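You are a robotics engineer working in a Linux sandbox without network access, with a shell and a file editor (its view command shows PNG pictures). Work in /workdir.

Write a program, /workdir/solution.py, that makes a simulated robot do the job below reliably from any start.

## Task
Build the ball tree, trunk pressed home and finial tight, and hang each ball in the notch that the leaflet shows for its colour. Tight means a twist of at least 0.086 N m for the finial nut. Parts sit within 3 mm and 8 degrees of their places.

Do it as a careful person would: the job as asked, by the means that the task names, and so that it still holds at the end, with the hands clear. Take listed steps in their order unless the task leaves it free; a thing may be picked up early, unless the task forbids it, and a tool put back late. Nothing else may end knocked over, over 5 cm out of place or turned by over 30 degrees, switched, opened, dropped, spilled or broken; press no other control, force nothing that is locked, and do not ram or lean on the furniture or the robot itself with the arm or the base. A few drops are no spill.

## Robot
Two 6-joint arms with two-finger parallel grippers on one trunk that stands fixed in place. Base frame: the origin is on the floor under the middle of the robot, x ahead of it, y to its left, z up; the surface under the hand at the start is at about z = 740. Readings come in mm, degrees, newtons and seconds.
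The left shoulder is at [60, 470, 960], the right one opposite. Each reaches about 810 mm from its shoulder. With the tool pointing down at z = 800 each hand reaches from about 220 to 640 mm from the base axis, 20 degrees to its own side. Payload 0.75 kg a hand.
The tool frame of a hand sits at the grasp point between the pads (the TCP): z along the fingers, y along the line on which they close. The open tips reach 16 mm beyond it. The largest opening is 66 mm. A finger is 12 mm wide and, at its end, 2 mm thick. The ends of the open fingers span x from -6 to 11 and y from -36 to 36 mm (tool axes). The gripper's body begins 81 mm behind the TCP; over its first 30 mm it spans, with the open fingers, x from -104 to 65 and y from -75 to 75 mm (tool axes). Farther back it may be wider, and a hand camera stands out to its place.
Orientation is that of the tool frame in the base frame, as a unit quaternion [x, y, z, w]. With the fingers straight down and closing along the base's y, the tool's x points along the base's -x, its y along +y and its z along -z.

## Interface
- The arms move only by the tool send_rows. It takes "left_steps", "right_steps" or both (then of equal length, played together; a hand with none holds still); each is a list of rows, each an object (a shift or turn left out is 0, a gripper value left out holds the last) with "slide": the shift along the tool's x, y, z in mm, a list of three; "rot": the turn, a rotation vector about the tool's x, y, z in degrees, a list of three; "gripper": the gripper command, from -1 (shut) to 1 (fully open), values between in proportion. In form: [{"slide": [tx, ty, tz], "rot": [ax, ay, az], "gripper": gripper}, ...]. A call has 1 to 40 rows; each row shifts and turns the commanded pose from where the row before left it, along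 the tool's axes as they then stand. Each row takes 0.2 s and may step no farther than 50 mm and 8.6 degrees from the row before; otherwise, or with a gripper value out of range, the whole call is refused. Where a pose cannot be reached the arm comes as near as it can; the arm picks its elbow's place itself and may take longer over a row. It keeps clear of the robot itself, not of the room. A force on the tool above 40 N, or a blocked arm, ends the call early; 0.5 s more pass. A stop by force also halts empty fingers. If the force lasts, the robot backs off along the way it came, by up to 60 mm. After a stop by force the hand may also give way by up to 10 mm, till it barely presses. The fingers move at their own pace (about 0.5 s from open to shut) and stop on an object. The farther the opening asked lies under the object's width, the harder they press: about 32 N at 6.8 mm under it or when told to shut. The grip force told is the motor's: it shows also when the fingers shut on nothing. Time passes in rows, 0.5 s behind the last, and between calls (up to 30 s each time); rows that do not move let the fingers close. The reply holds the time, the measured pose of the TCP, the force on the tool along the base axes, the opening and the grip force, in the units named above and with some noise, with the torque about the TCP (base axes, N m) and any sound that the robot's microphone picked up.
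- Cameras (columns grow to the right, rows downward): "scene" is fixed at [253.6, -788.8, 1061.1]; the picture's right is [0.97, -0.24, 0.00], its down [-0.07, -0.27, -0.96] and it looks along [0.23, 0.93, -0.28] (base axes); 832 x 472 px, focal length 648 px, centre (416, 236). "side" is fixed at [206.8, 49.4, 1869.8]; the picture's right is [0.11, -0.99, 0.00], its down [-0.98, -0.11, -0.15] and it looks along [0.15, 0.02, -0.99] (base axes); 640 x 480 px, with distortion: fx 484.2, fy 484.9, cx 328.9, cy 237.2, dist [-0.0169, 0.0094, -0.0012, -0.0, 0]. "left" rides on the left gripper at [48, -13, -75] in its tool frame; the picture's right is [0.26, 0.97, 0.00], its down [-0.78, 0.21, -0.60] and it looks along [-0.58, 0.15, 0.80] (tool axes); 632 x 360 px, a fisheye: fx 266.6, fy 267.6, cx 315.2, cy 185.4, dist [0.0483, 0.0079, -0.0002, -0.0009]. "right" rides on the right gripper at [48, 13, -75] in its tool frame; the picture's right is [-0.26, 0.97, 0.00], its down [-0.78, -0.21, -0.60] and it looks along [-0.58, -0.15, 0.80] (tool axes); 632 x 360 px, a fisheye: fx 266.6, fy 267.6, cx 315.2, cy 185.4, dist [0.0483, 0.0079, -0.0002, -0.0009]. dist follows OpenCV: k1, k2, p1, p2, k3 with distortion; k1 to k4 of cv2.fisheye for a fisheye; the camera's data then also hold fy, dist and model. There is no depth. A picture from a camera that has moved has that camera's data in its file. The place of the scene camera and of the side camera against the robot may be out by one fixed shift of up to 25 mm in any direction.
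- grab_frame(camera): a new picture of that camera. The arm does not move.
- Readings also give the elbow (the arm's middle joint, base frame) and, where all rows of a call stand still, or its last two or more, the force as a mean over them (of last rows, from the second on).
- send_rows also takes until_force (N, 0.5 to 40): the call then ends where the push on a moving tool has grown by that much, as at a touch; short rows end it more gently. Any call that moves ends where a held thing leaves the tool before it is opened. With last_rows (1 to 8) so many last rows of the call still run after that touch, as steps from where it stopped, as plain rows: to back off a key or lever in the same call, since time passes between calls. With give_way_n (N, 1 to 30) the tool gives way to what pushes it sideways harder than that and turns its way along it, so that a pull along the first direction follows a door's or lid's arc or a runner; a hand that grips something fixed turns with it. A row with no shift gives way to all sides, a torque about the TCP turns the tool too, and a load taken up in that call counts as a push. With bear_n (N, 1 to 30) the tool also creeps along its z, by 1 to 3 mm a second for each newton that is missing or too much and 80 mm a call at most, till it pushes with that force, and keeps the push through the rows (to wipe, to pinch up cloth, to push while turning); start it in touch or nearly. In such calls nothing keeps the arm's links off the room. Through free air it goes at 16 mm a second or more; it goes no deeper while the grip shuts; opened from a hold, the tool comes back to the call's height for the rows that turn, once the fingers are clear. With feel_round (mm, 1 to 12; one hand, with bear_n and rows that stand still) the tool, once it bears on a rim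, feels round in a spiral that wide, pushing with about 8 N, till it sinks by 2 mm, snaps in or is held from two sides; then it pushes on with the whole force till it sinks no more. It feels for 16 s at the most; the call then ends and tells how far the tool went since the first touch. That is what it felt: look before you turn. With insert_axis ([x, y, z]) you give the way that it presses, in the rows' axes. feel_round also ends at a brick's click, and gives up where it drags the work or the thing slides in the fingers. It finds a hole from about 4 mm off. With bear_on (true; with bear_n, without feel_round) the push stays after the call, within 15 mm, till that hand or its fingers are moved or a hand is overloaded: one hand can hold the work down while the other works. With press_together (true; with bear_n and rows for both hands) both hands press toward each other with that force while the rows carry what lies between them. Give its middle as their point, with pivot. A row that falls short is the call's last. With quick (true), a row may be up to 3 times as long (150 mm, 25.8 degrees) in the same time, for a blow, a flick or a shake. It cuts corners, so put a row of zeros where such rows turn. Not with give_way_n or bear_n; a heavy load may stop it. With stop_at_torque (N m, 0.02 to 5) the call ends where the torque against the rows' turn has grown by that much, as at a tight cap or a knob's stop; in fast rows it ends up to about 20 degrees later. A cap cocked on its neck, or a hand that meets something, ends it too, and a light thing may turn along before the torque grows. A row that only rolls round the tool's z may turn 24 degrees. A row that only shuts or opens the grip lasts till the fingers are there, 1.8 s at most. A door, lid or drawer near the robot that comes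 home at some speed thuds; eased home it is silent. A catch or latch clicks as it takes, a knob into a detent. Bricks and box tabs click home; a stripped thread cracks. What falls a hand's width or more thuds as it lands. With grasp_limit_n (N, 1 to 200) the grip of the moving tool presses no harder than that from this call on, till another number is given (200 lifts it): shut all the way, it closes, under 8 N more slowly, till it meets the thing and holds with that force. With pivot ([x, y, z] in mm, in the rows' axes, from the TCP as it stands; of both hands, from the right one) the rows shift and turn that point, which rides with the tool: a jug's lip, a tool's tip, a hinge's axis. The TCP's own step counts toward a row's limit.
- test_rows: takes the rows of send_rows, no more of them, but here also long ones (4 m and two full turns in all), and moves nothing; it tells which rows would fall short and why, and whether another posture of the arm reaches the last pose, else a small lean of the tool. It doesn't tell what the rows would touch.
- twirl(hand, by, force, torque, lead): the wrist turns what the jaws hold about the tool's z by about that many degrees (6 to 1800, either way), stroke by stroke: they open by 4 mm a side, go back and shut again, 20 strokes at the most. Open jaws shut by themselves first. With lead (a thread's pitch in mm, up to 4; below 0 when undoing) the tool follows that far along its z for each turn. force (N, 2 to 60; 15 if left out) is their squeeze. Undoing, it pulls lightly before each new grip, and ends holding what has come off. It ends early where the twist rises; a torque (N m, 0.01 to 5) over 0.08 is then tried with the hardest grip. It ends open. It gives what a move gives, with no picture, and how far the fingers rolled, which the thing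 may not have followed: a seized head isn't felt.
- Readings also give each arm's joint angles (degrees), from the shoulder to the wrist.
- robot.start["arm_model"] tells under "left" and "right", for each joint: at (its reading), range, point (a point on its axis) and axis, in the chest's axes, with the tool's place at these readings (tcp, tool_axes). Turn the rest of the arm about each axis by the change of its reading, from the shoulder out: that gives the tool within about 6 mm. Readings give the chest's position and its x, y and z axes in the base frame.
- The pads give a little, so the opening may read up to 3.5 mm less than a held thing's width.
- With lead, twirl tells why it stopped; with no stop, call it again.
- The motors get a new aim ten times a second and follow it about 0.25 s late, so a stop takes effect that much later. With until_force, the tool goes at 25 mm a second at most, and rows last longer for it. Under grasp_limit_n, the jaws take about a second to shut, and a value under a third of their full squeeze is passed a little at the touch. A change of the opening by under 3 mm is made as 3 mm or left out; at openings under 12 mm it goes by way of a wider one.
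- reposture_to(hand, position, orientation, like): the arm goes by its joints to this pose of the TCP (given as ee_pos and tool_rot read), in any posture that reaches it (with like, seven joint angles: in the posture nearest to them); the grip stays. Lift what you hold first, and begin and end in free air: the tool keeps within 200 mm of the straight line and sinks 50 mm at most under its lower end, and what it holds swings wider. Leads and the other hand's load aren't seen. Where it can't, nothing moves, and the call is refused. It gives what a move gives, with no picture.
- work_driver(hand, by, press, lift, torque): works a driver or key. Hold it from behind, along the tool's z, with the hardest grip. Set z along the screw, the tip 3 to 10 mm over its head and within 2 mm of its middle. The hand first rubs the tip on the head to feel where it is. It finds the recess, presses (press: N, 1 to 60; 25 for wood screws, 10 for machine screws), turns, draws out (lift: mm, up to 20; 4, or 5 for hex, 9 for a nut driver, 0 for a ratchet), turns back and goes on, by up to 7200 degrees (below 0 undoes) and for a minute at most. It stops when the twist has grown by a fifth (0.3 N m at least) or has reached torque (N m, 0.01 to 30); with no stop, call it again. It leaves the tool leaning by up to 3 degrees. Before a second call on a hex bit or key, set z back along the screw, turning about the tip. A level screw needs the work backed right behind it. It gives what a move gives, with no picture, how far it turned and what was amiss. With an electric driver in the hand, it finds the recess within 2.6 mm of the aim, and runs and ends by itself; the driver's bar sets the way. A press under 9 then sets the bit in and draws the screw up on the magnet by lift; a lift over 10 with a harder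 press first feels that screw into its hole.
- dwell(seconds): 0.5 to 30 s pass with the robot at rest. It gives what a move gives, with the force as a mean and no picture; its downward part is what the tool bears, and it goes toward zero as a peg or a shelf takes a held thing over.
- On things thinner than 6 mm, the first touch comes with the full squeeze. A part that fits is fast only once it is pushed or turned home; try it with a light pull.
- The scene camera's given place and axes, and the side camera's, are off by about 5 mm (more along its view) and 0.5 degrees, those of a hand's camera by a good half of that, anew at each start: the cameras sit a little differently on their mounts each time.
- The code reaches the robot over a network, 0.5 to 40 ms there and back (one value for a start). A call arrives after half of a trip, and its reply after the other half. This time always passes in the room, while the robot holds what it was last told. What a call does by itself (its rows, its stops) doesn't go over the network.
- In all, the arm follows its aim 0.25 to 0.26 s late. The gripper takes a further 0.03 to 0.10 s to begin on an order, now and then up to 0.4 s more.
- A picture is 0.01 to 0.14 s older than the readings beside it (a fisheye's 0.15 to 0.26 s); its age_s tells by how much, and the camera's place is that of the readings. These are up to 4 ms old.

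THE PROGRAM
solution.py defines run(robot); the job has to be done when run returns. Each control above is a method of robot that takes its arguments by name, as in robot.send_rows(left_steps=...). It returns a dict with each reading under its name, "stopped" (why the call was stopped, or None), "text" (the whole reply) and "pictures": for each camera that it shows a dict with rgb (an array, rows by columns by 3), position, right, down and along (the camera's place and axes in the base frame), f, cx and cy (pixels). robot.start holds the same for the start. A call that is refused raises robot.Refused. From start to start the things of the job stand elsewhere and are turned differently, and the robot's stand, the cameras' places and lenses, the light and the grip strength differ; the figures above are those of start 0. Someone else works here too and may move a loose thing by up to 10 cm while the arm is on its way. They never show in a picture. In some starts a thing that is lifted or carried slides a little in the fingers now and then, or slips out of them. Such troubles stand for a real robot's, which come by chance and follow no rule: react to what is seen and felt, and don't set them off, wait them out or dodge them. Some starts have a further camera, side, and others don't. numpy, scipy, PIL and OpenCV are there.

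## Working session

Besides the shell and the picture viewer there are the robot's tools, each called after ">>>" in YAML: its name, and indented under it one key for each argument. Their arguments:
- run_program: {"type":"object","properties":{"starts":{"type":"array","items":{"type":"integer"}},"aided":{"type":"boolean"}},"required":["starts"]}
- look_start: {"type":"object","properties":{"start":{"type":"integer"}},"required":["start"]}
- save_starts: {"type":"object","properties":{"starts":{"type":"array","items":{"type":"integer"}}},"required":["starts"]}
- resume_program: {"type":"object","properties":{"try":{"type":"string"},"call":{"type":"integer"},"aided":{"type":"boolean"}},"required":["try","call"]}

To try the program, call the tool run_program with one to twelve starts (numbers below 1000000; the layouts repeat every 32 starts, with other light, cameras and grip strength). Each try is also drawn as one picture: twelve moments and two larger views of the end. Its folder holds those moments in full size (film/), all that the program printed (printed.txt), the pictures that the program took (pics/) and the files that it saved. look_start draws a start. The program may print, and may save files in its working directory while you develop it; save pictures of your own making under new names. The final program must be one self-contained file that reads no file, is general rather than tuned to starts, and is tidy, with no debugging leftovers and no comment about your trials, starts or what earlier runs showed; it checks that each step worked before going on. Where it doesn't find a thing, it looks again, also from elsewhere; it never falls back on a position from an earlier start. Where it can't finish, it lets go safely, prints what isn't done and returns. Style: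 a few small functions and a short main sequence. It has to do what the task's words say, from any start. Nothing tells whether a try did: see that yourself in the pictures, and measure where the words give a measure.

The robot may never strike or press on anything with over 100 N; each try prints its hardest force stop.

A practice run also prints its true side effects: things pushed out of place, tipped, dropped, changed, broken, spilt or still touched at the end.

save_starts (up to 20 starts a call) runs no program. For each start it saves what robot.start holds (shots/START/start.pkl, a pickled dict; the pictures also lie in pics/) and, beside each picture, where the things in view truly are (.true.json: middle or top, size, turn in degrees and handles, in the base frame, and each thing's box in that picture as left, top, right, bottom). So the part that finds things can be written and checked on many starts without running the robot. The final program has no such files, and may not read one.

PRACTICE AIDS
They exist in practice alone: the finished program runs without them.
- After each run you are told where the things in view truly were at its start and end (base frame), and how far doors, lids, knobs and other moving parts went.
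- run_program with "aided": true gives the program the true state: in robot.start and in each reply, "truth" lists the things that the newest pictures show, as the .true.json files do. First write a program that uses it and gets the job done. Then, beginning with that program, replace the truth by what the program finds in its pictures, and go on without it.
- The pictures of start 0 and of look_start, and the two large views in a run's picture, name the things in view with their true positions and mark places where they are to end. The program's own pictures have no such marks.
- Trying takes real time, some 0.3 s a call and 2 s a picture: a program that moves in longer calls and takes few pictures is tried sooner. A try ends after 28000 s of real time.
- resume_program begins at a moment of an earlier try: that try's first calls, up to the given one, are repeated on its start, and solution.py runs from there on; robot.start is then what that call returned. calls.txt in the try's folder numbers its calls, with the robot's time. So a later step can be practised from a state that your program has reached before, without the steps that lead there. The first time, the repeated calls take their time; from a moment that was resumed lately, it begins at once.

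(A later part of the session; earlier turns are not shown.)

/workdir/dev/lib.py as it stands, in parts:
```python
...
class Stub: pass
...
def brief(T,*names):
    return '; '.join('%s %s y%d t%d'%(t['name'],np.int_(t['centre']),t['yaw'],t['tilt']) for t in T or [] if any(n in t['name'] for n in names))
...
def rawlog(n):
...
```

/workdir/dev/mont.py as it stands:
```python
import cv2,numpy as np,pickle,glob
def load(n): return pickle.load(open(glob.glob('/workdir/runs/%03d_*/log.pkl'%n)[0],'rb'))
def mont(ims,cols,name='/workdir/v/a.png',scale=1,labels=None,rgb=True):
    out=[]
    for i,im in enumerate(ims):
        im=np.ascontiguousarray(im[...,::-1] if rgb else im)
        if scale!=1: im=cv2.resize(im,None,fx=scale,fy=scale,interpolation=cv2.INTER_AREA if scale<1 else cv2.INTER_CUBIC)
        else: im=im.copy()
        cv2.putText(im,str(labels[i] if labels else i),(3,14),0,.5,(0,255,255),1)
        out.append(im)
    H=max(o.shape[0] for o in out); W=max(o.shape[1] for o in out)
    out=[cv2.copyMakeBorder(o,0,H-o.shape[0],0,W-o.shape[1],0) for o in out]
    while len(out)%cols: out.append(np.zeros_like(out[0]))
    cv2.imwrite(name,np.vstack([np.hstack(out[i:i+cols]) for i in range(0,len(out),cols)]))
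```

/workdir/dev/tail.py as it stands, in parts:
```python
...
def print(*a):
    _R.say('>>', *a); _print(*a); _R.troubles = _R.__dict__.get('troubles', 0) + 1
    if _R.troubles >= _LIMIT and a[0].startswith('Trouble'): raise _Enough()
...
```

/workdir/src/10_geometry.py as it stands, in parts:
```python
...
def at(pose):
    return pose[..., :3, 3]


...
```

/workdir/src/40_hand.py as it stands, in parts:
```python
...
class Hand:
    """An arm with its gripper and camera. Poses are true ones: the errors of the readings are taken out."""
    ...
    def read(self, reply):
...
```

>>> run_program:
  starts: [4,9,18,0,21,27]
  aided: true

```text
start 4: the program ran to its end; ended at 1616 s after 1238 calls; force stops 0; side effects: bt red1 is still touched; picture: runs/031_start4/film.png
truly, at the start (base frame, mm): tree base middle [509.0, 309.0, 754.0], turned -49.0 degrees; notched arm middle [487.0, 457.0, 747.0], turned -2.0 degrees; green bead middle [293.0, 377.0, 756.0], turned 79.0 degrees; red ball middle [405.0, 101.0, 782.0], turned -171.0 degrees; red ball middle [481.0, 123.0, 782.0], turned -135.0 degrees; cream ball middle [625.0, -36.0, 759.0], turned 89.0 degrees; cream ball middle [360.0, -141.0, 782.0], turned -32.0 degrees; notched arm middle [516.0, 507.0, 747.0], turned 2.0 degrees; green bead middle [374.0, 739.0, 756.0], turned -16.0 degrees; blue ball middle [538.0, -118.0, 782.0], turned -157.0 degrees; blue ball middle [564.0, 158.0, 782.0], turned 103.0 degrees; yellow ball middle [464.0, -114.0, 782.0], turned -57.0 degrees; yellow ball middle [386.0, -46.0, 791.0], turned 0.0 degrees; tree trunk middle [453.0, 606.0, 856.0], turned -116.0 degrees; finial nut middle [319.0, 586.0, 753.0], turned 2.0 degrees; ball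 board middle [420.0, -10.0, 750.0], turned -90.0 degrees
truly, at the end (base frame, mm): tree base middle [439.0, 370.0, 754.0], turned -55.0 degrees; notched arm middle [439.0, 371.0, 871.0], turned 35.0 degrees; green bead middle [439.0, 371.0, 894.0], turned 126.0 degrees; red ball middle [405.0, 101.0, 782.0], turned -171.0 degrees; red ball middle [573.0, 462.0, 846.0], turned 36.0 degrees; cream ball middle [625.0, -36.0, 759.0], turned 89.0 degrees; cream ball middle [360.0, -141.0, 782.0], turned -32.0 degrees; notched arm middle [439.0, 371.0, 917.0], turned -55.0 degrees; green bead middle [439.0, 371.0, 940.0], turned -55.0 degrees; blue ball middle [538.0, -118.0, 782.0], turned -157.0 degrees; blue ball middle [564.0, 158.0, 782.0], turned 103.0 degrees; yellow ball middle [464.0, -114.0, 782.0], turned -57.0 degrees; yellow ball middle [386.0, -46.0, 791.0], turned 0.0 degrees; tree trunk middle [439.0, 370.0, 858.0], turned -145.0 degrees; finial nut middle [439.0, 370.0, 973.0], turned -145.0 degrees; trunk block middle [452.0, 606.0, 753.0], turned -116.0 degrees
Trouble: the bead does not go in.
Trouble: the arm is not where it was.
Trouble: the arm is not where it was.
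Trouble: the arm is not where it was.

start 9: the program ran to its end; ended at 1708 s after 1249 calls; force stops 0; side effects: none; picture: runs/031_start9/film.png
truly, at the start (base frame, mm): tree base middle [488.0, 136.0, 754.0], turned 25.0 degrees; notched arm middle [291.0, 173.0, 747.0], turned -97.0 degrees; green bead middle [351.0, 449.0, 756.0], turned -167.0 degrees; red ball middle [358.0, -244.0, 761.0], turned -113.0 degrees; red ball middle [567.0, -77.0, 782.0], turned 77.0 degrees; cream ball middle [403.0, -48.0, 782.0], turned -128.0 degrees; cream ball middle [332.0, -265.0, 782.0], turned -175.0 degrees; notched arm middle [417.0, 362.0, 747.0], turned 4.0 degrees; green bead middle [255.0, 476.0, 756.0], turned -101.0 degrees; blue ball middle [248.0, -299.0, 782.0], turned -104.0 degrees; blue ball middle [475.0, -8.0, 782.0], turned -14.0 degrees; yellow ball middle [318.0, -42.0, 782.0], turned 68.0 degrees; yellow ball middle [557.0, -263.0, 782.0], turned -168.0 degrees; tree trunk middle [462.0, 467.0, 856.0], turned -119.0 degrees; finial nut middle [337.0, 548.0, 753.0], turned -29.0 degrees; ball board middle [370.0, -160.0, 750.0], turned -90.0 degrees
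truly, at the end (base frame, mm): tree base middle [415.0, 240.0, 754.0], turned -173.0 degrees; notched arm middle [415.0, 241.0, 871.0], turned -175.0 degrees; green bead middle [415.0, 241.0, 894.0], turned 95.0 degrees; red ball middle [358.0, -244.0, 761.0], turned -113.0 degrees; red ball middle [284.0, -15.0, 758.0], turned -178.0 degrees; cream ball middle [403.0, -48.0, 782.0], turned -128.0 degrees; cream ball middle [332.0, -265.0, 782.0], turned -175.0 degrees; notched arm middle [415.0, 240.0, 917.0], turned -85.0 degrees; green bead middle [415.0, 240.0, 940.0], turned -176.0 degrees; blue ball middle [248.0, -299.0, 782.0], turned -104.0 degrees; blue ball middle [475.0, -8.0, 782.0], turned -14.0 degrees; yellow ball middle [314.0, -85.0, 765.0], turned 43.0 degrees; yellow ball middle [557.0, -263.0, 782.0], turned -168.0 degrees; tree trunk middle [415.0, 240.0, 858.0], turned 95.0 degrees; finial nut middle [415.0, 240.0, 973.0], turned 176.0 degrees; ball board middle [370.0, -160.0, 750.0], turned -90.0 degrees
Trouble: the trunk is still loose.
Trouble: the base is not where it was.
Trouble: the base is not where it was.
Trouble: the red ball is not where it was.

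start 18: the program ran to its end; ended at 1957 s after 1602 calls; force stops 0; side effects: none; picture: runs/031_start18/film.png
truly, at the start (base frame, mm): tree base middle [537.0, 295.0, 754.0], turned 140.0 degrees; notched arm middle [405.0, 450.0, 747.0], turned -5.0 degrees; green bead middle [315.0, 764.0, 756.0], turned 73.0 degrees; red ball middle [441.0, -116.0, 782.0], turned 179.0 degrees; red ball middle [633.0, -135.0, 782.0], turned 36.0 degrees; cream ball middle [457.0, -50.0, 790.0], turned -72.0 degrees; cream ball middle [303.0, -144.0, 782.0], turned 135.0 degrees; notched arm middle [482.0, 508.0, 747.0], turned 0.0 degrees; green bead middle [311.0, 338.0, 756.0], turned 140.0 degrees; blue ball middle [298.0, 189.0, 782.0], turned -108.0 degrees; blue ball middle [464.0, 132.0, 782.0], turned -22.0 degrees; yellow ball middle [650.0, 125.0, 782.0], turned -109.0 degrees; yellow ball middle [385.0, 259.0, 782.0], turned -43.0 degrees; tree trunk middle [463.0, 637.0, 856.0], turned -92.0 degrees; finial nut middle [310.0, 577.0, 753.0], turned -18.0 degrees; ball board middle [420.0, -10.0, 750.0], turned -90.0 degrees
truly, at the end (base frame, mm): tree base middle [483.0, 473.0, 754.0], turned 152.0 degrees; notched arm middle [483.0, 473.0, 871.0], turned 61.0 degrees; green bead middle [483.0, 474.0, 940.0], turned 61.0 degrees; red ball middle [504.0, -120.0, 756.0], turned -12.0 degrees; red ball middle [633.0, -135.0, 782.0], turned 36.0 degrees; cream ball middle [457.0, -49.0, 790.0], turned -72.0 degrees; cream ball middle [303.0, -144.0, 782.0], turned 135.0 degrees; notched arm middle [483.0, 474.0, 917.0], turned -30.0 degrees; green bead middle [483.0, 474.0, 894.0], turned -119.0 degrees; blue ball middle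 [298.0, 189.0, 782.0], turned -108.0 degrees; blue ball middle [464.0, 132.0, 782.0], turned -22.0 degrees; yellow ball middle [650.0, 125.0, 782.0], turned -109.0 degrees; yellow ball middle [385.0, 259.0, 782.0], turned -43.0 degrees; tree trunk middle [483.0, 473.0, 858.0], turned -118.0 degrees; finial nut middle [483.0, 473.0, 973.0], turned 53.0 degrees; ball board middle [420.0, -10.0, 750.0], turned -90.0 degrees
Trouble: the arm does not go in.
Trouble: the arm does not go in.
Trouble: the left hand stopped: stopped in row 40 (left hand): the held thing left the tool; the commanded pose is now the measured one.
Trouble: the fingers missed the red ball.

start 0: the program ran to its end; ended at 1630 s after 1205 calls; force stops 1, the hardest at 40 N; side effects: none; picture: runs/031_start0/film.png
truly, at the start (base frame, mm): tree base middle [445.0, 133.0, 754.0], turned 52.0 degrees; notched arm middle [550.0, 317.0, 747.0], turned -4.0 degrees; green bead middle [358.0, 599.0, 756.0], turned 0.0 degrees; red ball middle [347.0, -317.0, 759.0], turned -9.0 degrees; red ball middle [592.0, -234.0, 782.0], turned 126.0 degrees; cream ball middle [530.0, 30.0, 758.0], turned 6.0 degrees; cream ball middle [318.0, -234.0, 757.0], turned -145.0 degrees; notched arm middle [493.0, 376.0, 747.0], turned 0.0 degrees; green bead middle [443.0, 467.0, 756.0], turned 140.0 degrees; blue ball middle [443.0, -19.0, 782.0], turned -77.0 degrees; blue ball middle [606.0, 5.0, 782.0], turned 157.0 degrees; yellow ball middle [722.0, 119.0, 782.0], turned -9.0 degrees; yellow ball middle [643.0, -120.0, 782.0], turned -139.0 degrees; tree trunk middle [582.0, 536.0, 856.0], turned -104.0 degrees; finial nut middle [337.0, 286.0, 753.0], turned -167.0 degrees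; ball board middle [463.0, -112.0, 750.0], turned -92.0 degrees
truly, at the end (base frame, mm): tree base middle [461.0, 427.0, 754.0], turned 148.0 degrees; notched arm middle [461.0, 427.0, 871.0], turned 55.0 degrees; green bead middle [461.0, 427.0, 940.0], turned -34.0 degrees; red ball middle [347.0, -317.0, 759.0], turned -9.0 degrees; red ball middle [592.0, -234.0, 782.0], turned 126.0 degrees; cream ball middle [530.0, 30.0, 758.0], turned 6.0 degrees; cream ball middle [318.0, -234.0, 757.0], turned -145.0 degrees; notched arm middle [461.0, 427.0, 917.0], turned -34.0 degrees; green bead middle [461.0, 427.0, 894.0], turned 147.0 degrees; blue ball middle [443.0, -19.0, 782.0], turned -77.0 degrees; blue ball middle [606.0, 5.0, 782.0], turned 157.0 degrees; yellow ball middle [722.0, 119.0, 782.0], turned -9.0 degrees; yellow ball middle [643.0, -120.0, 782.0], turned -139.0 degrees; tree trunk middle [461.0, 427.0, 858.0], turned -33.0 degrees; finial nut middle [461.0, 427.0, 973.0], turned 150.0 degrees; trunk block middle [580.0, 536.0, 753.0], turned -104.0 degrees
Trouble: the base is not where it was.
Trouble: the left hand stopped: stopped in row 9 (left hand): the force on the tool passed its limit at 40 N (the readings are from after the stop); the commanded pose is now the measured one.
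Trouble: the right hand gets no view of it.
Trouble: the right hand gets no view of it.

start 21: the program ran to its end; ended at 307 s after 177 calls; force stops 0; side effects: none; picture: runs/031_start21/film.png
truly, at the start (base frame, mm): tree base middle [494.0, 63.0, 754.0], turned 160.0 degrees; notched arm middle [362.0, 202.0, 747.0], turned 2.0 degrees; green bead middle [261.0, 129.0, 756.0], turned -118.0 degrees; red ball middle [260.0, -389.0, 782.0], turned -43.0 degrees; red ball middle [240.0, 10.0, 782.0], turned -62.0 degrees; cream ball middle [413.0, -120.0, 782.0], turned -89.0 degrees; cream ball middle [358.0, 12.0, 782.0], turned -57.0 degrees; notched arm middle [379.0, 252.0, 747.0], turned 0.0 degrees; green bead middle [324.0, 329.0, 756.0], turned -131.0 degrees; blue ball middle [340.0, -113.0, 782.0], turned -7.0 degrees; blue ball middle [569.0, -245.0, 782.0], turned -2.0 degrees; yellow ball middle [462.0, -399.0, 782.0], turned 15.0 degrees; yellow ball middle [550.0, -147.0, 782.0], turned 65.0 degrees; tree trunk middle [487.0, 408.0, 856.0], turned -73.0 degrees; finial nut middle [268.0, 417.0, 753.0], turned 121.0 degrees; ball board middle [370.0, -260.0, 750.0], turned -90.0 degrees
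truly, at the end (base frame, mm): tree base middle [475.0, 73.0, 754.0], turned 160.0 degrees; notched arm middle [362.0, 202.0, 747.0], turned 2.0 degrees; green bead middle [261.0, 129.0, 756.0], turned -118.0 degrees; red ball middle [260.0, -389.0, 782.0], turned -43.0 degrees; red ball middle [240.0, 10.0, 782.0], turned -62.0 degrees; cream ball middle [413.0, -120.0, 782.0], turned -89.0 degrees; cream ball middle [358.0, 12.0, 782.0], turned -57.0 degrees; notched arm middle [379.0, 252.0, 747.0], turned 0.0 degrees; green bead middle [324.0, 329.0, 756.0], turned -131.0 degrees; blue ball middle [340.0, -113.0, 782.0], turned -7.0 degrees; blue ball middle [569.0, -245.0, 782.0], turned -2.0 degrees; yellow ball middle [462.0, -399.0, 782.0], turned 15.0 degrees; yellow ball middle [550.0, -147.0, 782.0], turned 65.0 degrees; tree trunk middle [475.0, 73.0, 858.0], turned -110.0 degrees; finial nut middle [268.0, 417.0, 753.0], turned 121.0 degrees; trunk block middle [487.0, 408.0, 753.0], turned -73.0 degrees
Trouble: the trunk is still loose.
Trouble: the base is not where it was.
Trouble: the base is not where it was.
Trouble: the base is not where it was.

start 27: the program ran to its end; ended at 2118 s after 1484 calls; force stops 0; side effects: bt blue0 is still touched; picture: runs/031_start27/film.png
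truly, at the start (base frame, mm): tree base middle [532.0, 188.0, 754.0], turned 11.0 degrees; notched arm middle [359.0, 349.0, 747.0], turned 172.0 degrees; green bead middle [329.0, 553.0, 756.0], turned 158.0 degrees; red ball middle [343.0, 220.0, 782.0], turned 70.0 degrees; red ball middle [285.0, -169.0, 782.0], turned 18.0 degrees; cream ball middle [266.0, 46.0, 782.0], turned 121.0 degrees; cream ball middle [541.0, 17.0, 782.0], turned 2.0 degrees; notched arm middle [431.0, 435.0, 747.0], turned 5.0 degrees; green bead middle [253.0, 516.0, 756.0], turned 82.0 degrees; blue ball middle [480.0, -208.0, 782.0], turned 157.0 degrees; blue ball middle [391.0, -145.0, 782.0], turned -99.0 degrees; yellow ball middle [587.0, -106.0, 757.0], turned 168.0 degrees; yellow ball middle [295.0, 133.0, 782.0], turned 7.0 degrees; tree trunk middle [494.0, 541.0, 856.0], turned -71.0 degrees; finial nut middle [304.0, 620.0, 753.0], turned 135.0 degrees; ball board middle [370.0, -60.0, 750.0], turned -90.0 degrees
truly, at the end (base frame, mm): tree base middle [482.0, 395.0, 754.0], turned -130.0 degrees; notched arm middle [482.0, 394.0, 871.0], turned 50.0 degrees; green bead middle [482.0, 394.0, 940.0], turned -41.0 degrees; red ball middle [435.0, 340.0, 833.0], turned 57.0 degrees; red ball middle [526.0, 450.0, 833.0], turned 49.0 degrees; cream ball middle [266.0, 46.0, 782.0], turned 121.0 degrees; cream ball middle [541.0, 17.0, 782.0], turned 2.0 degrees; notched arm middle [482.0, 394.0, 917.0], turned 139.0 degrees; green bead middle [482.0, 394.0, 894.0], turned -40.0 degrees; blue ball middle [603.0, 291.0, 891.0], turned -41.0 degrees; blue ball middle [430.0, 441.0, 879.0], turned 140.0 degrees; yellow ball middle [587.0, -106.0, 757.0], turned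 168.0 degrees; yellow ball middle [295.0, 133.0, 782.0], turned 7.0 degrees; tree trunk middle [482.0, 395.0, 858.0], turned 51.0 degrees; finial nut middle [482.0, 395.0, 973.0], turned -133.0 degrees; trunk block middle [494.0, 541.0, 753.0], turned -71.0 degrees
Trouble: the arm is not where it was.
Trouble: the fingers missed the blue ball.
Trouble: the blue ball is not where it was.
Trouble: the arm is not where it was.
```

```bash
cd /workdir; cat > dev/tr.sh <<'E'
#!/bin/bash
# tr.sh RUN START [context lines]
grep -B${3:-5} ">>\|CRASH" /workdir/runs/$(printf %03d $1)_start$2/out.txt | cut -c1-150
E
chmod +x dev/tr.sh; echo 21; dev/tr.sh 31 21 4; echo 9; dev/tr.sh 31 9 4; echo 0; dev/tr.sh 31 0 5
```

```text
21
[141 262s] PRESS_HOME  cpu25
[144 265s]    sight base 0.70/0.8 0.88/0.5 [ 0.  -0.2 -1. ] 1.2deg 
[151 279s] SOUND snap
[163 291s]    sink [ 0.   0.6 -0.7] n5 [ 2.9 -3.8 -8.3]
[164 292s] >> Trouble: the trunk is still loose.
[166 295s] PRESS_HOME  cpu26
[169 298s]    sight base 0.20/0.8 0.02/0.5 0.26/1.0 [0. 0. 0.] 0.0deg FAILED
[169 298s] >> Trouble: the base is not where it was.
[170 300s] PRESS_HOME  cpu26
[173 302s]    sight base 0.18/0.8 0.03/0.5 0.23/1.0 [0. 0. 0.] 0.0deg FAILED
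[173 302s] >> Trouble: the base is not where it was.
[174 304s] PRESS_HOME  cpu26
[177 306s]    sight base 0.18/0.8 0.04/0.5 0.24/1.0 [0. 0. 0.] 0.0deg FAILED
[177 306s] >> Trouble: the base is not where it was.
9
[141 267s] PRESS_HOME  cpu27
[144 272s]    sight base 0.69/0.9 0.92/0.8 [ 0.2  0.2 -0.9] 2.1deg 
[152 287s] SOUND snap
[164 298s]    sink [-0.7 -0.4 -0. ] n5 [ 1.2 -1.6 -8.4]
[165 300s] >> Trouble: the trunk is still loose.
--
[229 399s]   picked true-2-1+1 y-97 t0
[229 399s]  PUT arm left HUB_GRIPS cost8 lean1>1 to base [450. 175. 871.] x45 z(0>0)
[236 408s]    load 0.75 max0.75/16 [ 0.1 -0.2  0. ] 0.4deg w25.1 true-1+1-0 y-135 t1
[236 408s]    sight base 0.16/0.5 0.09/0.3 0.18/0.5 [0. 0. 0.] 0.0deg FAILED
[236 408s] >> Trouble: the base is not where it was.
--
[1087 1414s]    twists 133 5 4 10 8 9 10 9 10 6 2 6 7 8 5 7 9 5 5 6 [ 0.3 -1.6  0.1] true-5+2-1 y-85 t0
[1100 1434s]    twists 141 6 12 15 18 28 12 37 54 [0.9 2.6 7.4] true+12+6-2 y176 t0
[1102 1437s] MOVE_TREE  cpu76
[1108 1451s]    sight base 0.14/0.9 0.14/0.7 0.22/1.0 0.08/0.9 0.12/0.8 [ 0.  0. -2.] 0.7deg FAILED
[1108 1451s] >> Trouble: the base is not where it was.
--
[1219 1667s]    load 0.74 max0.76/16 [-0.3  0.2  0.1] 0.6deg w29.9 true+0+1+0 y106 t2
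[1231 1678s]    load 0.71 max0.78/16 [ 0.3 -0.   0.4] 0.8deg w29.9 true-1+1+1 y107 t1
[1240 1687s]    sink [ 1.2 -0.5 -0.4] n5 [-0.8  1.4  2.3]
[1249 1707s]    locate red ball 0.37 [297.4 -14.4 779.3] x9 z(-81>91)
[1249 1707s] >> Trouble: the red ball is not where it was.
0
[213 354s]    load 0.81 max0.81/16 [-0.5  0.2  0.2] 0.6deg w25.0 true-5-3+3 y-4 t0
[213 354s]   picked true-5-3+3 y-4 t0
[213 354s]  PUT arm left HUB_GRIPS cost33 lean23>23 to base [555. 205. 871.] x-130 z(0>0)
[221 366s]    load 0.56 max0.58/16 [-1.3  0.2  1.5] 0.6deg w25.0 true-7-4+4 y49 t1
[221 366s]    sight base 0.29/0.4 0.21/0.2 0.32/0.4 [0. 0. 0.] 0.0deg FAILED
[221 366s] >> Trouble: the base is not where it was.
--
[663 909s]    sight base 0.52/0.9 0.70/0.7 [ 0.2 -0.5 -1.5] 0.1deg 
[670 916s]    load 0.46 max0.46/16 [-3.1  1.7 -0.2] 1.9deg w8.8 true-5-4+0 y138 t1
[670 916s]   picked true-5-4+0 y138 t1
[670 916s]  PUT base left SHANK_TOP_GRIPS cost48 lean6>7 to table [540. 415. 768.] x50 z(0>0)
[671 920s] STOP stopped in row 9 (left hand): the force on the tool passed its limit at 40 N (the readings are from after the stop); the commanded pos
[671 920s] >> Trouble: the left hand stopped: stopped in row 9 (left hand): the force on the tool passed its limit at 40 N (the readings are from afte
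--
[1178 1582s]  PUT base left TREE_GRIPS cost6 lean2>1 to table [465. 430. 768.] x55 z(0>0)
[1184 1596s]    load 0.31 max0.31/71 [-1.1  0.5  0.4] 0.3deg w39.1 true-4-3+0 y148 t1
[1191 1609s]    load 0.31 max0.31/71 [ 1.2 -0.3 -0.1] 0.3deg w39.1 true-4-3-0 y148 t1
[1202 1625s]    sink [ 3.4 -0.2  2.7] n8 [8.7 1.2 0.5]
[1204 1629s] BRING red ball cpu111
[1204 1629s] >> Trouble: the right hand gets no view of it.
[1205 1630s] >> Trouble: the right hand gets no view of it.
```

```bash
cd /workdir && cat > dev/tl.py <<'E'
import sys; sys.path.insert(0,'/workdir/dev')
from lib import *
def timeline(n,a,b,*names,side='left'):
    i=0; rb=Stub(); L=rawlog(n); rb.start=L[0][2]; H=Hand(rb,side)
    for name,k,r in L[1:]:
        if name=='note':
            i=k.get('offset',i)
            if 'state' in k: H.errors=k['state']['hands'][side=='right']['errors']
            continue
        i+=1
        if a<=i<=b and name!='dwell':
            if name!='grab_frame': H.read(r)
            print(i,name[:4],len(k.get(side+'_steps',[])),at(H.pose),'w%.1f'%H.width,np.round(H.force).astype(int),brief(r.get('truth'),*names))
if __name__=='__main__': timeline((int(sys.argv[1]),int(sys.argv[2])),int(sys.argv[3]),int(sys.argv[4]),*sys.argv[5:])
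E
python3 dev/tl.py 31 21 148 169 base trunk; python3 dev/tl.py 31 9 150 170 base
```

```text
148 send 3 [497.3  62.3 910.8] w35.9 [0 0 3] tree base [494  63 754] y160 t0; tree trunk [494  64 859] y-110 t0; trunk block [487 408 753] y-73 t0
149 send 2 [497.7  62.5 910.3] w35.9 [-7  7 -1] tree base [494  63 754] y160 t0; tree trunk [494  64 859] y-110 t0; trunk block [487 408 753] y-73 t0
150 send 3 [498.4  61.8 910. ] w9.1 [-5  5  0] tree base [494  63 754] y160 t0; tree trunk [494  63 859] y-110 t0; trunk block [487 408 753] y-73 t0
151 send 40 [508.   57.  893.8] w9.3 [-1  1 18] tree base [494  63 754] y160 t0; tree trunk [499  60 858] y-110 t3
152 send 12 [497.7  65.1 905.4] w9.1 [ 0  0 -4] tree base [476  75 772] y160 t6; tree trunk [486  69 875] y-110 t6; trunk block [487 408 753] y-73 t0
153 send 3 [498.5  64.3 917.3] w9.1 [ -7   6 -13] tree base [477  74 784] y160 t6; tree trunk [487  69 887] y-110 t6; trunk block [487 408 753] y-73 t0
154 send 1 [499.   63.6 918.3] w9.1 [ -7   8 -10] tree base [477  73 785] y160 t6; tree trunk [487  68 888] y-110 t6; trunk block [487 408 753] y-73 t0
155 send 1 [500.   62.8 921.7] w9.1 [ -9   9 -11] tree base [479  72 787] y160 t6; tree trunk [488  67 891] y-110 t6; trunk block [487 408 753] y-73 t0
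156 send 1 [499.6  62.6 919.6] w9.1 [ 4 -4 -8] tree base [479  71 786] y160 t6; tree trunk [488  67 889] y-110 t6; trunk block [487 408 753] y-73 t0
158 grab 0 [499.6  62.6 919.6] w9.1 [ 4 -4 -8] tree base [478  71 785] y160 t6; tree trunk [488  67 889] y-110 t6; trunk block [487 408 753] y-73 t0
159 send 1 [497.8  61.2 915.9] w9.1 [ 4 -2 -9] tree base [477  70 782] y160 t6; tree trunk [486  65 885] y-110 t6; trunk block [487 408 753] y-73 t0
160 send 2 [497.9  61.1 914.9] w9.1 [ 3 -4 -8] tree base [477  70 781] y160 t6; tree trunk [486  65 884] y-110 t6; trunk block [487 408 753] y-73 t0
161 send 1 [498.   60.8 913.6] w9.1 [ 4 -3 -8] tree base [477  70 780] y160 t6; tree trunk [486  65 883] y-110 t6; trunk block [487 408 753] y-73 t0
162 send 1 [498.   61.1 912.5] w9.1 [ 3 -4 -8] tree base [477  70 779] y160 t6; tree trunk [486  65 882] y-110 t6; trunk block [487 408 753] y-73 t0
163 send 1 [498.4  62.4 909.3] w9.1 [ 3 -4 -8] tree base [478  71 775] y160 t6; tree trunk [487  66 879] y-110 t6; trunk block [487 408 753] y-73 t0
164 send 3 [499.9  61.6 911.1] w36.1 [ 6 -7 -1] tree base [475  73 754] y160 t0; tree trunk [475  73 858] y-110 t0; trunk block [487 408 753] y-73 t0
165 send 3 [499.6  61.2 911.3] w44.1 [ 3 -3  0] tree base [475  73 754] y160 t0; tree trunk [475  73 858] y-110 t0; trunk block [487 408 753] y-73 t0
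166 send 6 [489.9  64.1 959.9] w44.1 [ 1 -1 -3] tree base [475  73 754] y160 t0; tree trunk [475  73 858] y-110 t0; trunk block [487 408 753] y-73 t0
167 send 5 [487.6  67.5 954.2] w36.1 [ 8 -8  2] tree base [475  73 754] y160 t0; tree trunk [475  73 858] y-110 t0; trunk block [487 408 753] y-73 t0
169 grab 0 [487.6  67.5 954.2] w36.1 [ 8 -8  2] tree base [475  73 754] y160 t0; tree trunk [475  73 858] y-110 t0; trunk block [487 408 753] y-73 t0
150 send 1 [486.8 132.2 911. ] w35.9 [-7  6  0] tree base [488 136 754] y25 t0
151 send 3 [487.  132.3 911.8] w9.0 [-7  6  0] tree base [488 136 754] y25 t0
152 send 40 [492.2 132.7 892.3] w9.0 [-6  5 23] tree base [488 135 754] y25 t0
153 send 11 [482.9 136.  906.5] w9.0 [-6  3 -6] tree base [476 140 768] y25 t2
154 send 2 [486.2 134.  919.6] w9.0 [ -9   8 -11] tree base [481 137 781] y25 t2
155 send 1 [486.2 134.1 919.5] w9.0 [ -9   8 -11] tree base [481 137 781] y25 t2
156 send 1 [487.9 132.9 921.1] w9.0 [-10   8 -11] tree base [483 136 783] y25 t2
157 send 1 [487.5 132.8 922. ] w9.0 [ -9   8 -10] tree base [482 136 783] y25 t2
159 grab 0 [487.5 132.8 922. ] w9.0 [ -9   8 -10] tree base [483 136 783] y25 t2
160 send 1 [487.5 132.9 918.3] w9.0 [ 5 -3 -8] tree base [482 136 780] y25 t2
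161 send 1 [487.9 132.5 917.1] w9.0 [ 4 -2 -8] tree base [483 136 779] y25 t1
162 send 1 [487.8 132.5 917. ] w9.0 [ 1  0 -8] tree base [483 135 778] y26 t1
163 send 1 [486.9 131.5 915. ] w9.0 [ 5 -2 -7] tree base [482 134 777] y26 t1
164 send 2 [486.3 131.9 911.7] w9.0 [ 1 -2 -8] tree base [481 135 773] y25 t2
165 send 3 [486.6 132.  912.2] w35.9 [ 1 -1 -2] tree base [481 136 754] y25 t0
166 send 3 [486.7 132.  912.7] w43.9 [ 0 -2 -2] tree base [481 136 754] y25 t0
167 send 6 [488.4 130.9 962.2] w43.9 [-5  5 -3] tree base [481 136 754] y25 t0
168 send 40 [486.9 133.9 955.9] w35.9 [ 6 -4  1] tree base [481 136 754] y25 t0
169 send 2 [487.  134.  956.1] w35.9 [ 3 -2 -1] tree base [481 136 754] y25 t0
```

```bash
cd /workdir && for s in 4 9 18 0 27; do echo == $s; grep "twists" runs/031_start$s/out.txt | sed 's/^.*twists//' | cut -c1-130; done; python3 - <<'E'
import sys; sys.path.insert(0,'/workdir/dev')
from lib import *
r=[l for l in rawlog((31,9)) if l[0]!='note'][152][2]; print({k:v for k,v in r.items() if 'left' not in k and 'right' not in k and k not in('truth','text','pictures')})
E
```

```text
== 4
 19 8 5 6 7 7 10 10 6 9 9 10 9 5 3 5 9 9 7 8 [-3.8  1.2  0.3] true-6-7-1 y-43 t0
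 38 5 4 9 5 9 7 7 7 4 5 10 10 6 6 8 9 9 3 9 [-4.2  1.9  1. ] true-4-8-1 y15 t0
 57 10 6 10 7 8 9 5 9 11 7 6 7 9 6 3 10 7 9 7 [ 2.8 -2.6  2.7] true-5-7-1 y69 t0
 76 6 5 10 6 3 8 9 11 7 4 8 8 5 8 6 10 4 10 6 [-5.2  0.5  2.3] true-4-6-1 y125 t0
 95 6 6 4 9 8 6 11 8 6 5 8 6 3 7 7 8 6 7 4 [ 1.9 -0.1 -1.2] true-6-7-1 y-178 t0
 114 6 5 10 7 5 12 9 10 6 8 9 12 7 8 9 6 11 9 4 [-4.6  1.6  1.3] true-4-6-1 y-121 t0
 133 2 6 5 7 5 4 9 9 4 8 4 8 4 10 8 8 7 5 8 [ 0.9 -1.   0.3] true-5-5-1 y-66 t0
 140 11 13 20 18 31 23 42 [-1.4  2.6  4.9] true+2-0-1 y-145 t0
== 9
 19 3 8 6 8 8 9 3 7 5 10 12 7 7 2 5 9 6 2 6 [-2.8 -0.2  2.6] true+0+2-2 y-60 t0
 38 8 9 8 5 8 9 9 5 8 5 5 11 8 9 6 6 5 8 10 [ 1.  -1.8 -0.2] true-2+2-2 y-3 t0
 57 7 9 8 4 4 7 5 9 8 7 1 3 10 3 5 8 4 0 5 [ 3.4 -3.2 -0.2] true-2+2-2 y51 t0
 76 6 5 7 3 9 8 8 8 6 5 7 8 5 3 7 6 10 8 4 [-2.9  2.7  1.1] true-1+1-2 y109 t0
 95 11 7 11 8 8 8 10 10 8 3 7 8 9 4 10 9 10 7 6 [ 0.8 -1.6 -0.1] true-4+3-2 y163 t0
 114 11 9 7 5 10 6 7 6 8 7 9 6 7 9 5 5 4 8 7 [-4.2  2.9 -0.2] true-3+1-1 y-140 t0
 133 5 4 10 8 9 10 9 10 6 2 6 7 8 5 7 9 5 5 6 [ 0.3 -1.6  0.1] true-5+2-1 y-85 t0
 141 6 12 15 18 28 12 37 54 [0.9 2.6 7.4] true+12+6-2 y176 t0
== 18
 19 8 10 6 7 11 3 9 5 6 10 9 5 6 8 11 10 6 7 11 [-2.   0.7 -0.4] true+1-2-0 y149 t0
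 38 11 11 8 10 7 8 10 7 6 6 11 10 9 10 8 7 8 13 7 [2.4 0.2 3.6] true+1-3-0 y-153 t0
 57 9 10 8 5 9 9 8 7 9 9 7 9 7 7 6 6 9 6 9 [-0.6 -0.6  1.6] true+1-1-0 y-99 t0
 76 8 12 12 9 6 5 8 3 6 7 7 7 11 8 7 6 5 7 8 [-4.3  1.5  2.2] true+2-1-1 y-42 t0
 95 4 10 11 10 9 8 8 11 9 6 6 10 6 8 9 8 6 11 9 [-1.1 -0.1  0. ] true+1-1-1 y15 t0
 114 7 6 8 10 8 8 11 14 10 9 9 6 12 9 8 6 4 12 9 [ 0.7 -0.1  3.2] true+1-1-1 y72 t0
 133 8 5 9 9 11 10 6 6 4 9 7 10 9 7 8 5 9 9 5 [-4.7  1.3  0.5] true+2-1-0 y128 t0
 142 8 11 12 19 26 15 32 26 27 [ 3.3 -1.4 -0.3] true+0-1-1 y46 t0
== 0
 19 8 4 5 6 6 6 9 5 6 5 10 2 9 7 4 3 8 5 8 [-1.5 -0.9 -0.5] true-5-5+1 y-125 t0
 38 4 6 6 5 7 2 7 4 5 7 8 6 8 4 8 3 7 7 6 [-1.5 -0.2  2. ] true-5-5+1 y-69 t0
 57 10 8 8 4 9 8 3 6 5 7 5 7 10 9 4 4 9 7 7 [-0.6  0.   0.4] true-5-5+1 y-13 t0
 76 4 7 6 7 8 6 5 7 6 4 6 6 5 4 9 2 5 5 4 [ 1.5 -1.4  4.4] true-5-5+1 y44 t0
 95 7 6 4 1 6 9 9 6 6 7 8 4 5 5 0 10 8 8 6 [-3.9  0.9  0.9] true-5-5+1 y101 t0
 114 3 7 6 5 7 6 5 8 6 6 4 4 6 2 6 2 4 9 4 [ 3.9  0.9 -0.3] true-5-5+1 y157 t0
 133 6 6 6 9 10 4 9 2 8 4 4 5 6 9 7 6 7 12 5 [-4.1 -0.5  2.4] true-5-5+1 y-147 t0
 140 5 9 19 18 32 21 28 [-0.4 -0.3  0.9] true-5-5+1 y142 t0
== 27
 19 8 7 9 7 7 14 11 11 7 8 12 9 5 9 10 8 10 9 8 [ 5.6 -1.8  1.5] true-1-5-1 y144 t0
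 38 6 7 6 8 5 7 8 4 11 8 6 7 12 5 9 9 7 7 8 [0.5 0.6 2.2] true+2-8-1 y-159 t0
 57 13 9 9 11 9 7 4 8 6 6 3 9 11 5 11 12 6 9 11 [ 0.4 -1.2  0.2] true+2-5+0 y-106 t1
 76 5 7 9 8 6 6 8 7 10 10 8 9 10 8 6 11 1 8 7 [ 0.8 -0.1 -0.4] true-0-5-1 y-47 t0
 95 7 7 7 8 10 6 6 8 9 7 11 7 9 6 7 7 11 12 7 [-0.1 -0.6  1. ] true-0-5-1 y10 t0
 114 7 9 5 10 11 8 6 8 7 9 6 6 9 6 9 6 10 4 7 [ 3.7 -3.   2.7] true-0-5-1 y64 t0
 133 6 6 4 7 6 8 10 9 9 8 7 10 7 5 8 8 5 8 9 [0.4 0.2 0.4] true-1-5-1 y120 t0
 140 9 7 11 17 27 30 26 [-0.8  1.8  3.9] true+5-1-1 y35 t0
{'stopped': None, 'time': 287.9, 'chest position': [-0.6, 0.1, 960.0], 'chest axes': [[1.0, 0.0, 0.0005], [0.0, 1.0, -0.0001], [-0.0005, 0.0001, 1.0]], 'heard': 'snap'}
```

```bash
cd /workdir && python3 dev/tl.py 31 0 663 678 base; sed -n '/^\[671/,+8p' runs/031_start0/out.txt | cut -c1-140; echo; echo 4; grep -B14 -m1 CAUGHT runs/031_start4/out.txt | cut -c1-140; grep -B1 CAUGHT runs/031_start4/out.txt | grep -v "^--" | cut -c1-120 | head -30
```

```text
663 grab 0 [352.7 692.2 990.8] w66.1 [-1  0  1] tree base [542 191 754] y140 t0
664 send 3 [547.5 195.6 968.8] w36.0 [1 0 2] tree base [542 191 754] y140 t0
665 send 1 [547.2 195.5 967.5] w36.0 [ 0 -1  2] tree base [542 191 754] y140 t0
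666 send 2 [549.6 194.7 948.1] w36.0 [ 1 -1  2] tree base [542 191 754] y140 t0
667 send 3 [548.6 194.1 946.4] w9.0 [-7  4  0] tree base [542 191 754] y139 t0
668 send 5 [547.1 195.7 961.9] w8.8 [-10   5 -11] tree base [538 194 769] y138 t1
670 grab 0 [547.1 195.7 961.9] w8.8 [-10   5 -11] tree base [538 194 769] y138 t1
671 send 19 [557.1 253.  948.5] w9.0 [-13   6  -7] tree base [543 252 756] y138 t2
672 send 11 [536.3 406.4 969.2] w8.8 [ 10  -2 -10] tree base [530 402 776] y142 t0
673 send 3 [538.3 409.4 972.2] w8.8 [ -9   1 -12] tree base [532 408 779] y142 t1
674 send 2 [539.4 410.  970.3] w8.8 [ -6   0 -11] tree base [533 409 777] y142 t1
675 send 2 [540.3 415.9 968.7] w8.8 [ 3 -1 -8] tree base [534 414 776] y142 t1
676 send 1 [539.5 416.3 967.9] w8.8 [ 4  0 -8] tree base [533 415 775] y142 t1
677 send 1 [539.4 416.4 967.8] w8.8 [ 5 -1 -8] tree base [533 415 775] y142 t1
[671 920s] STOP stopped in row 9 (left hand): the force on the tool passed its limit at 40 N (the readings are from after the stop); the com
[671 920s] >> Trouble: the left hand stopped: stopped in row 9 (left hand): the force on the tool passed its limit at 40 N (the readings are
[671 920s]  PUT base left SHANK_TOP_GRIPS cost46 lean3>7 to table [540. 415. 768.] x50 z(0>0)
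[679 928s]    load 0.47 max0.47/16 [5.2 1.1 0.8] 1.9deg w8.8 true-4-4+1 y142 t1
[691 939s]    load 0.47 max0.47/16 [ 0.3  0.2 -0.2] 0.1deg w8.8 true-4-3+2 y141 t1
[705 951s]    sink [ 2.9 -0.1  1. ] n9 [10.4 -0.6 -5.8]
[707 954s] BRING bead cpu60
[713 964s]    locate bead 0.98 [361.8 603.4 755.5] x-0 z(-93>0)
[713 964s]   examined bead true-4-4+0 y0 t0

4
[233 366s]   examined arm true-5-6-1 y35 t0
[233 366s] BRING bead cpu33
[239 377s]    locate bead 0.96 [296.8 382.3 757.1] x-9 z(21>1)
[239 377s]   examined bead true-4-5-1 y79 t0
[239 377s]  PICK bead left BEAD_GRIPS cost6 lean1>1 to base [475.9 292.6 894.8] x125 z(18>0)
[242 384s]    sight bead 0.77/1.0 0.76/1.0 [ 0.7 -0.2  0.3] 1.7deg 
[249 391s]    load 0.77 max0.77/16 [ 0.4  0.1 -0.4] 0.6deg w38.9 true-4-4-2 y79 t0
[249 391s]   picked true-4-4-2 y79 t0
[249 391s]  PUT bead left BEAD_GRIPS cost6 lean1>0 to base [475.9 292.6 894.8] x35 z(18>0)
[254 399s]    load 0.70 max0.72/16 [-0.1 -0.4 -0.1] 0.3deg w38.9 true-6-5-0 y124 t1
[254 399s]    sight base 0.29/0.7 1.00/0.6 [ 0.1 -0.4 -0.9] 0.4deg 
[258 403s]    load 0.70 max0.75/16 [-0.3  0.2  0.2] 0.1deg w38.9 true-6-6-1 y124 t1
[258 403s]    sight base 0.31/0.7 1.00/0.6 [-0.1  0.2 -0. ] 0.8deg 
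[272 414s]    sink [0.8 0.3 8.7] n13 [ 4.3 -0.2 11.9]
[272 414s]    CAUGHT true-6-6-1 y124 t3 true-4-5+0 y-145 t0
[272 414s]    sink [0.8 0.3 8.7] n13 [ 4.3 -0.2 11.9]
[272 414s]    CAUGHT true-6-6-1 y124 t3 true-4-5+0 y-145 t0
[290 429s]    sink [1.2 1.4 9.8] n13 [ 4.2  1.9 13.3]
[290 429s]    CAUGHT true-5-6-0 y125 t2 true-4-3+0 y-145 t0
[302 439s]    sink [ 0.5 -0.5 24. ] n7 [ 3.3 -2.7  8. ]
[302 439s]    CAUGHT true-6-6-0 y129 t2 true-3-1+1 y-145 t0
[315 449s]    sink [ 0.5  0.7 22.6] n8 [ 3.4  0.5 12.1]
[315 449s]    CAUGHT true-6-6-1 y121 t1 true-4-3+1 y-145 t0
[327 458s]    sink [ 0.5 -0.3 24.1] n7 [ 2.5 -1.6 10.1]
[327 458s]    CAUGHT true-6-5-0 y125 t2 true-3-2+1 y-145 t0
[348 474s]    sink [0.9 1.1 9. ] n14 [ 3.2  0.4 11.8]
[348 474s]    CAUGHT true-6-5-1 y125 t1 true-5-4+0 y-145 t0
[361 485s]    sink [ 0.5  0.3 24. ] n7 [ 3.3 -0.6 10.2]
[361 485s]    CAUGHT true-6-5-0 y125 t2 true-3-1+1 y-145 t0
[382 502s]    sink [ 0.7 -0.   9.6] n13 [ 4.7  0.5 10.2]
[382 502s]    CAUGHT true-5-6-0 y124 t3 true-4-5+0 y-145 t0
[403 518s]    sink [1.5 0.3 8.3] n16 [ 5.4 -0.1 13.3]
[403 518s]    CAUGHT true-5-5-1 y124 t5 true-3-4+0 y-145 t0
[416 528s]    sink [ 0.6 -0.5 23.9] n7 [ 4.4 -2.3 11.2]
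[416 528s]    CAUGHT true-5-5-1 y124 t2 true-3-4+0 y-145 t0
[429 538s]    sink [ 0.5 -0.5 24.1] n8 [ 4.3 -1.7 10.6]
[429 538s]    CAUGHT true-6-6-1 y125 t1 true-4-3+0 y-145 t0
[446 552s]    sink [ 0.5  0.5 23.1] n7 [ 3.1 -0.6  8.8]
[446 552s]    CAUGHT true-6-6-1 y124 t2 true-3-3+1 y-145 t0
[482 581s]    sink [0.1 0.8 9.1] n14 [ 1.7  0.9 13.5]
[482 581s]    CAUGHT true-5-6-1 y124 t2 true-5-4+0 y-145 t0
[494 590s]    sink [ 0.6 -0.1 23.7] n7 [ 3.5 -0.2  8.3]
[494 590s]    CAUGHT true-6-6-0 y125 t2 true-3-2+1 y-145 t0
[508 601s]    sink [ 1.   0.  23.1] n8 [ 7.  -0.9  7.6]
[508 601s]    CAUGHT true-6-6-1 y129 t2 true-3-3+0 y-145 t0
```

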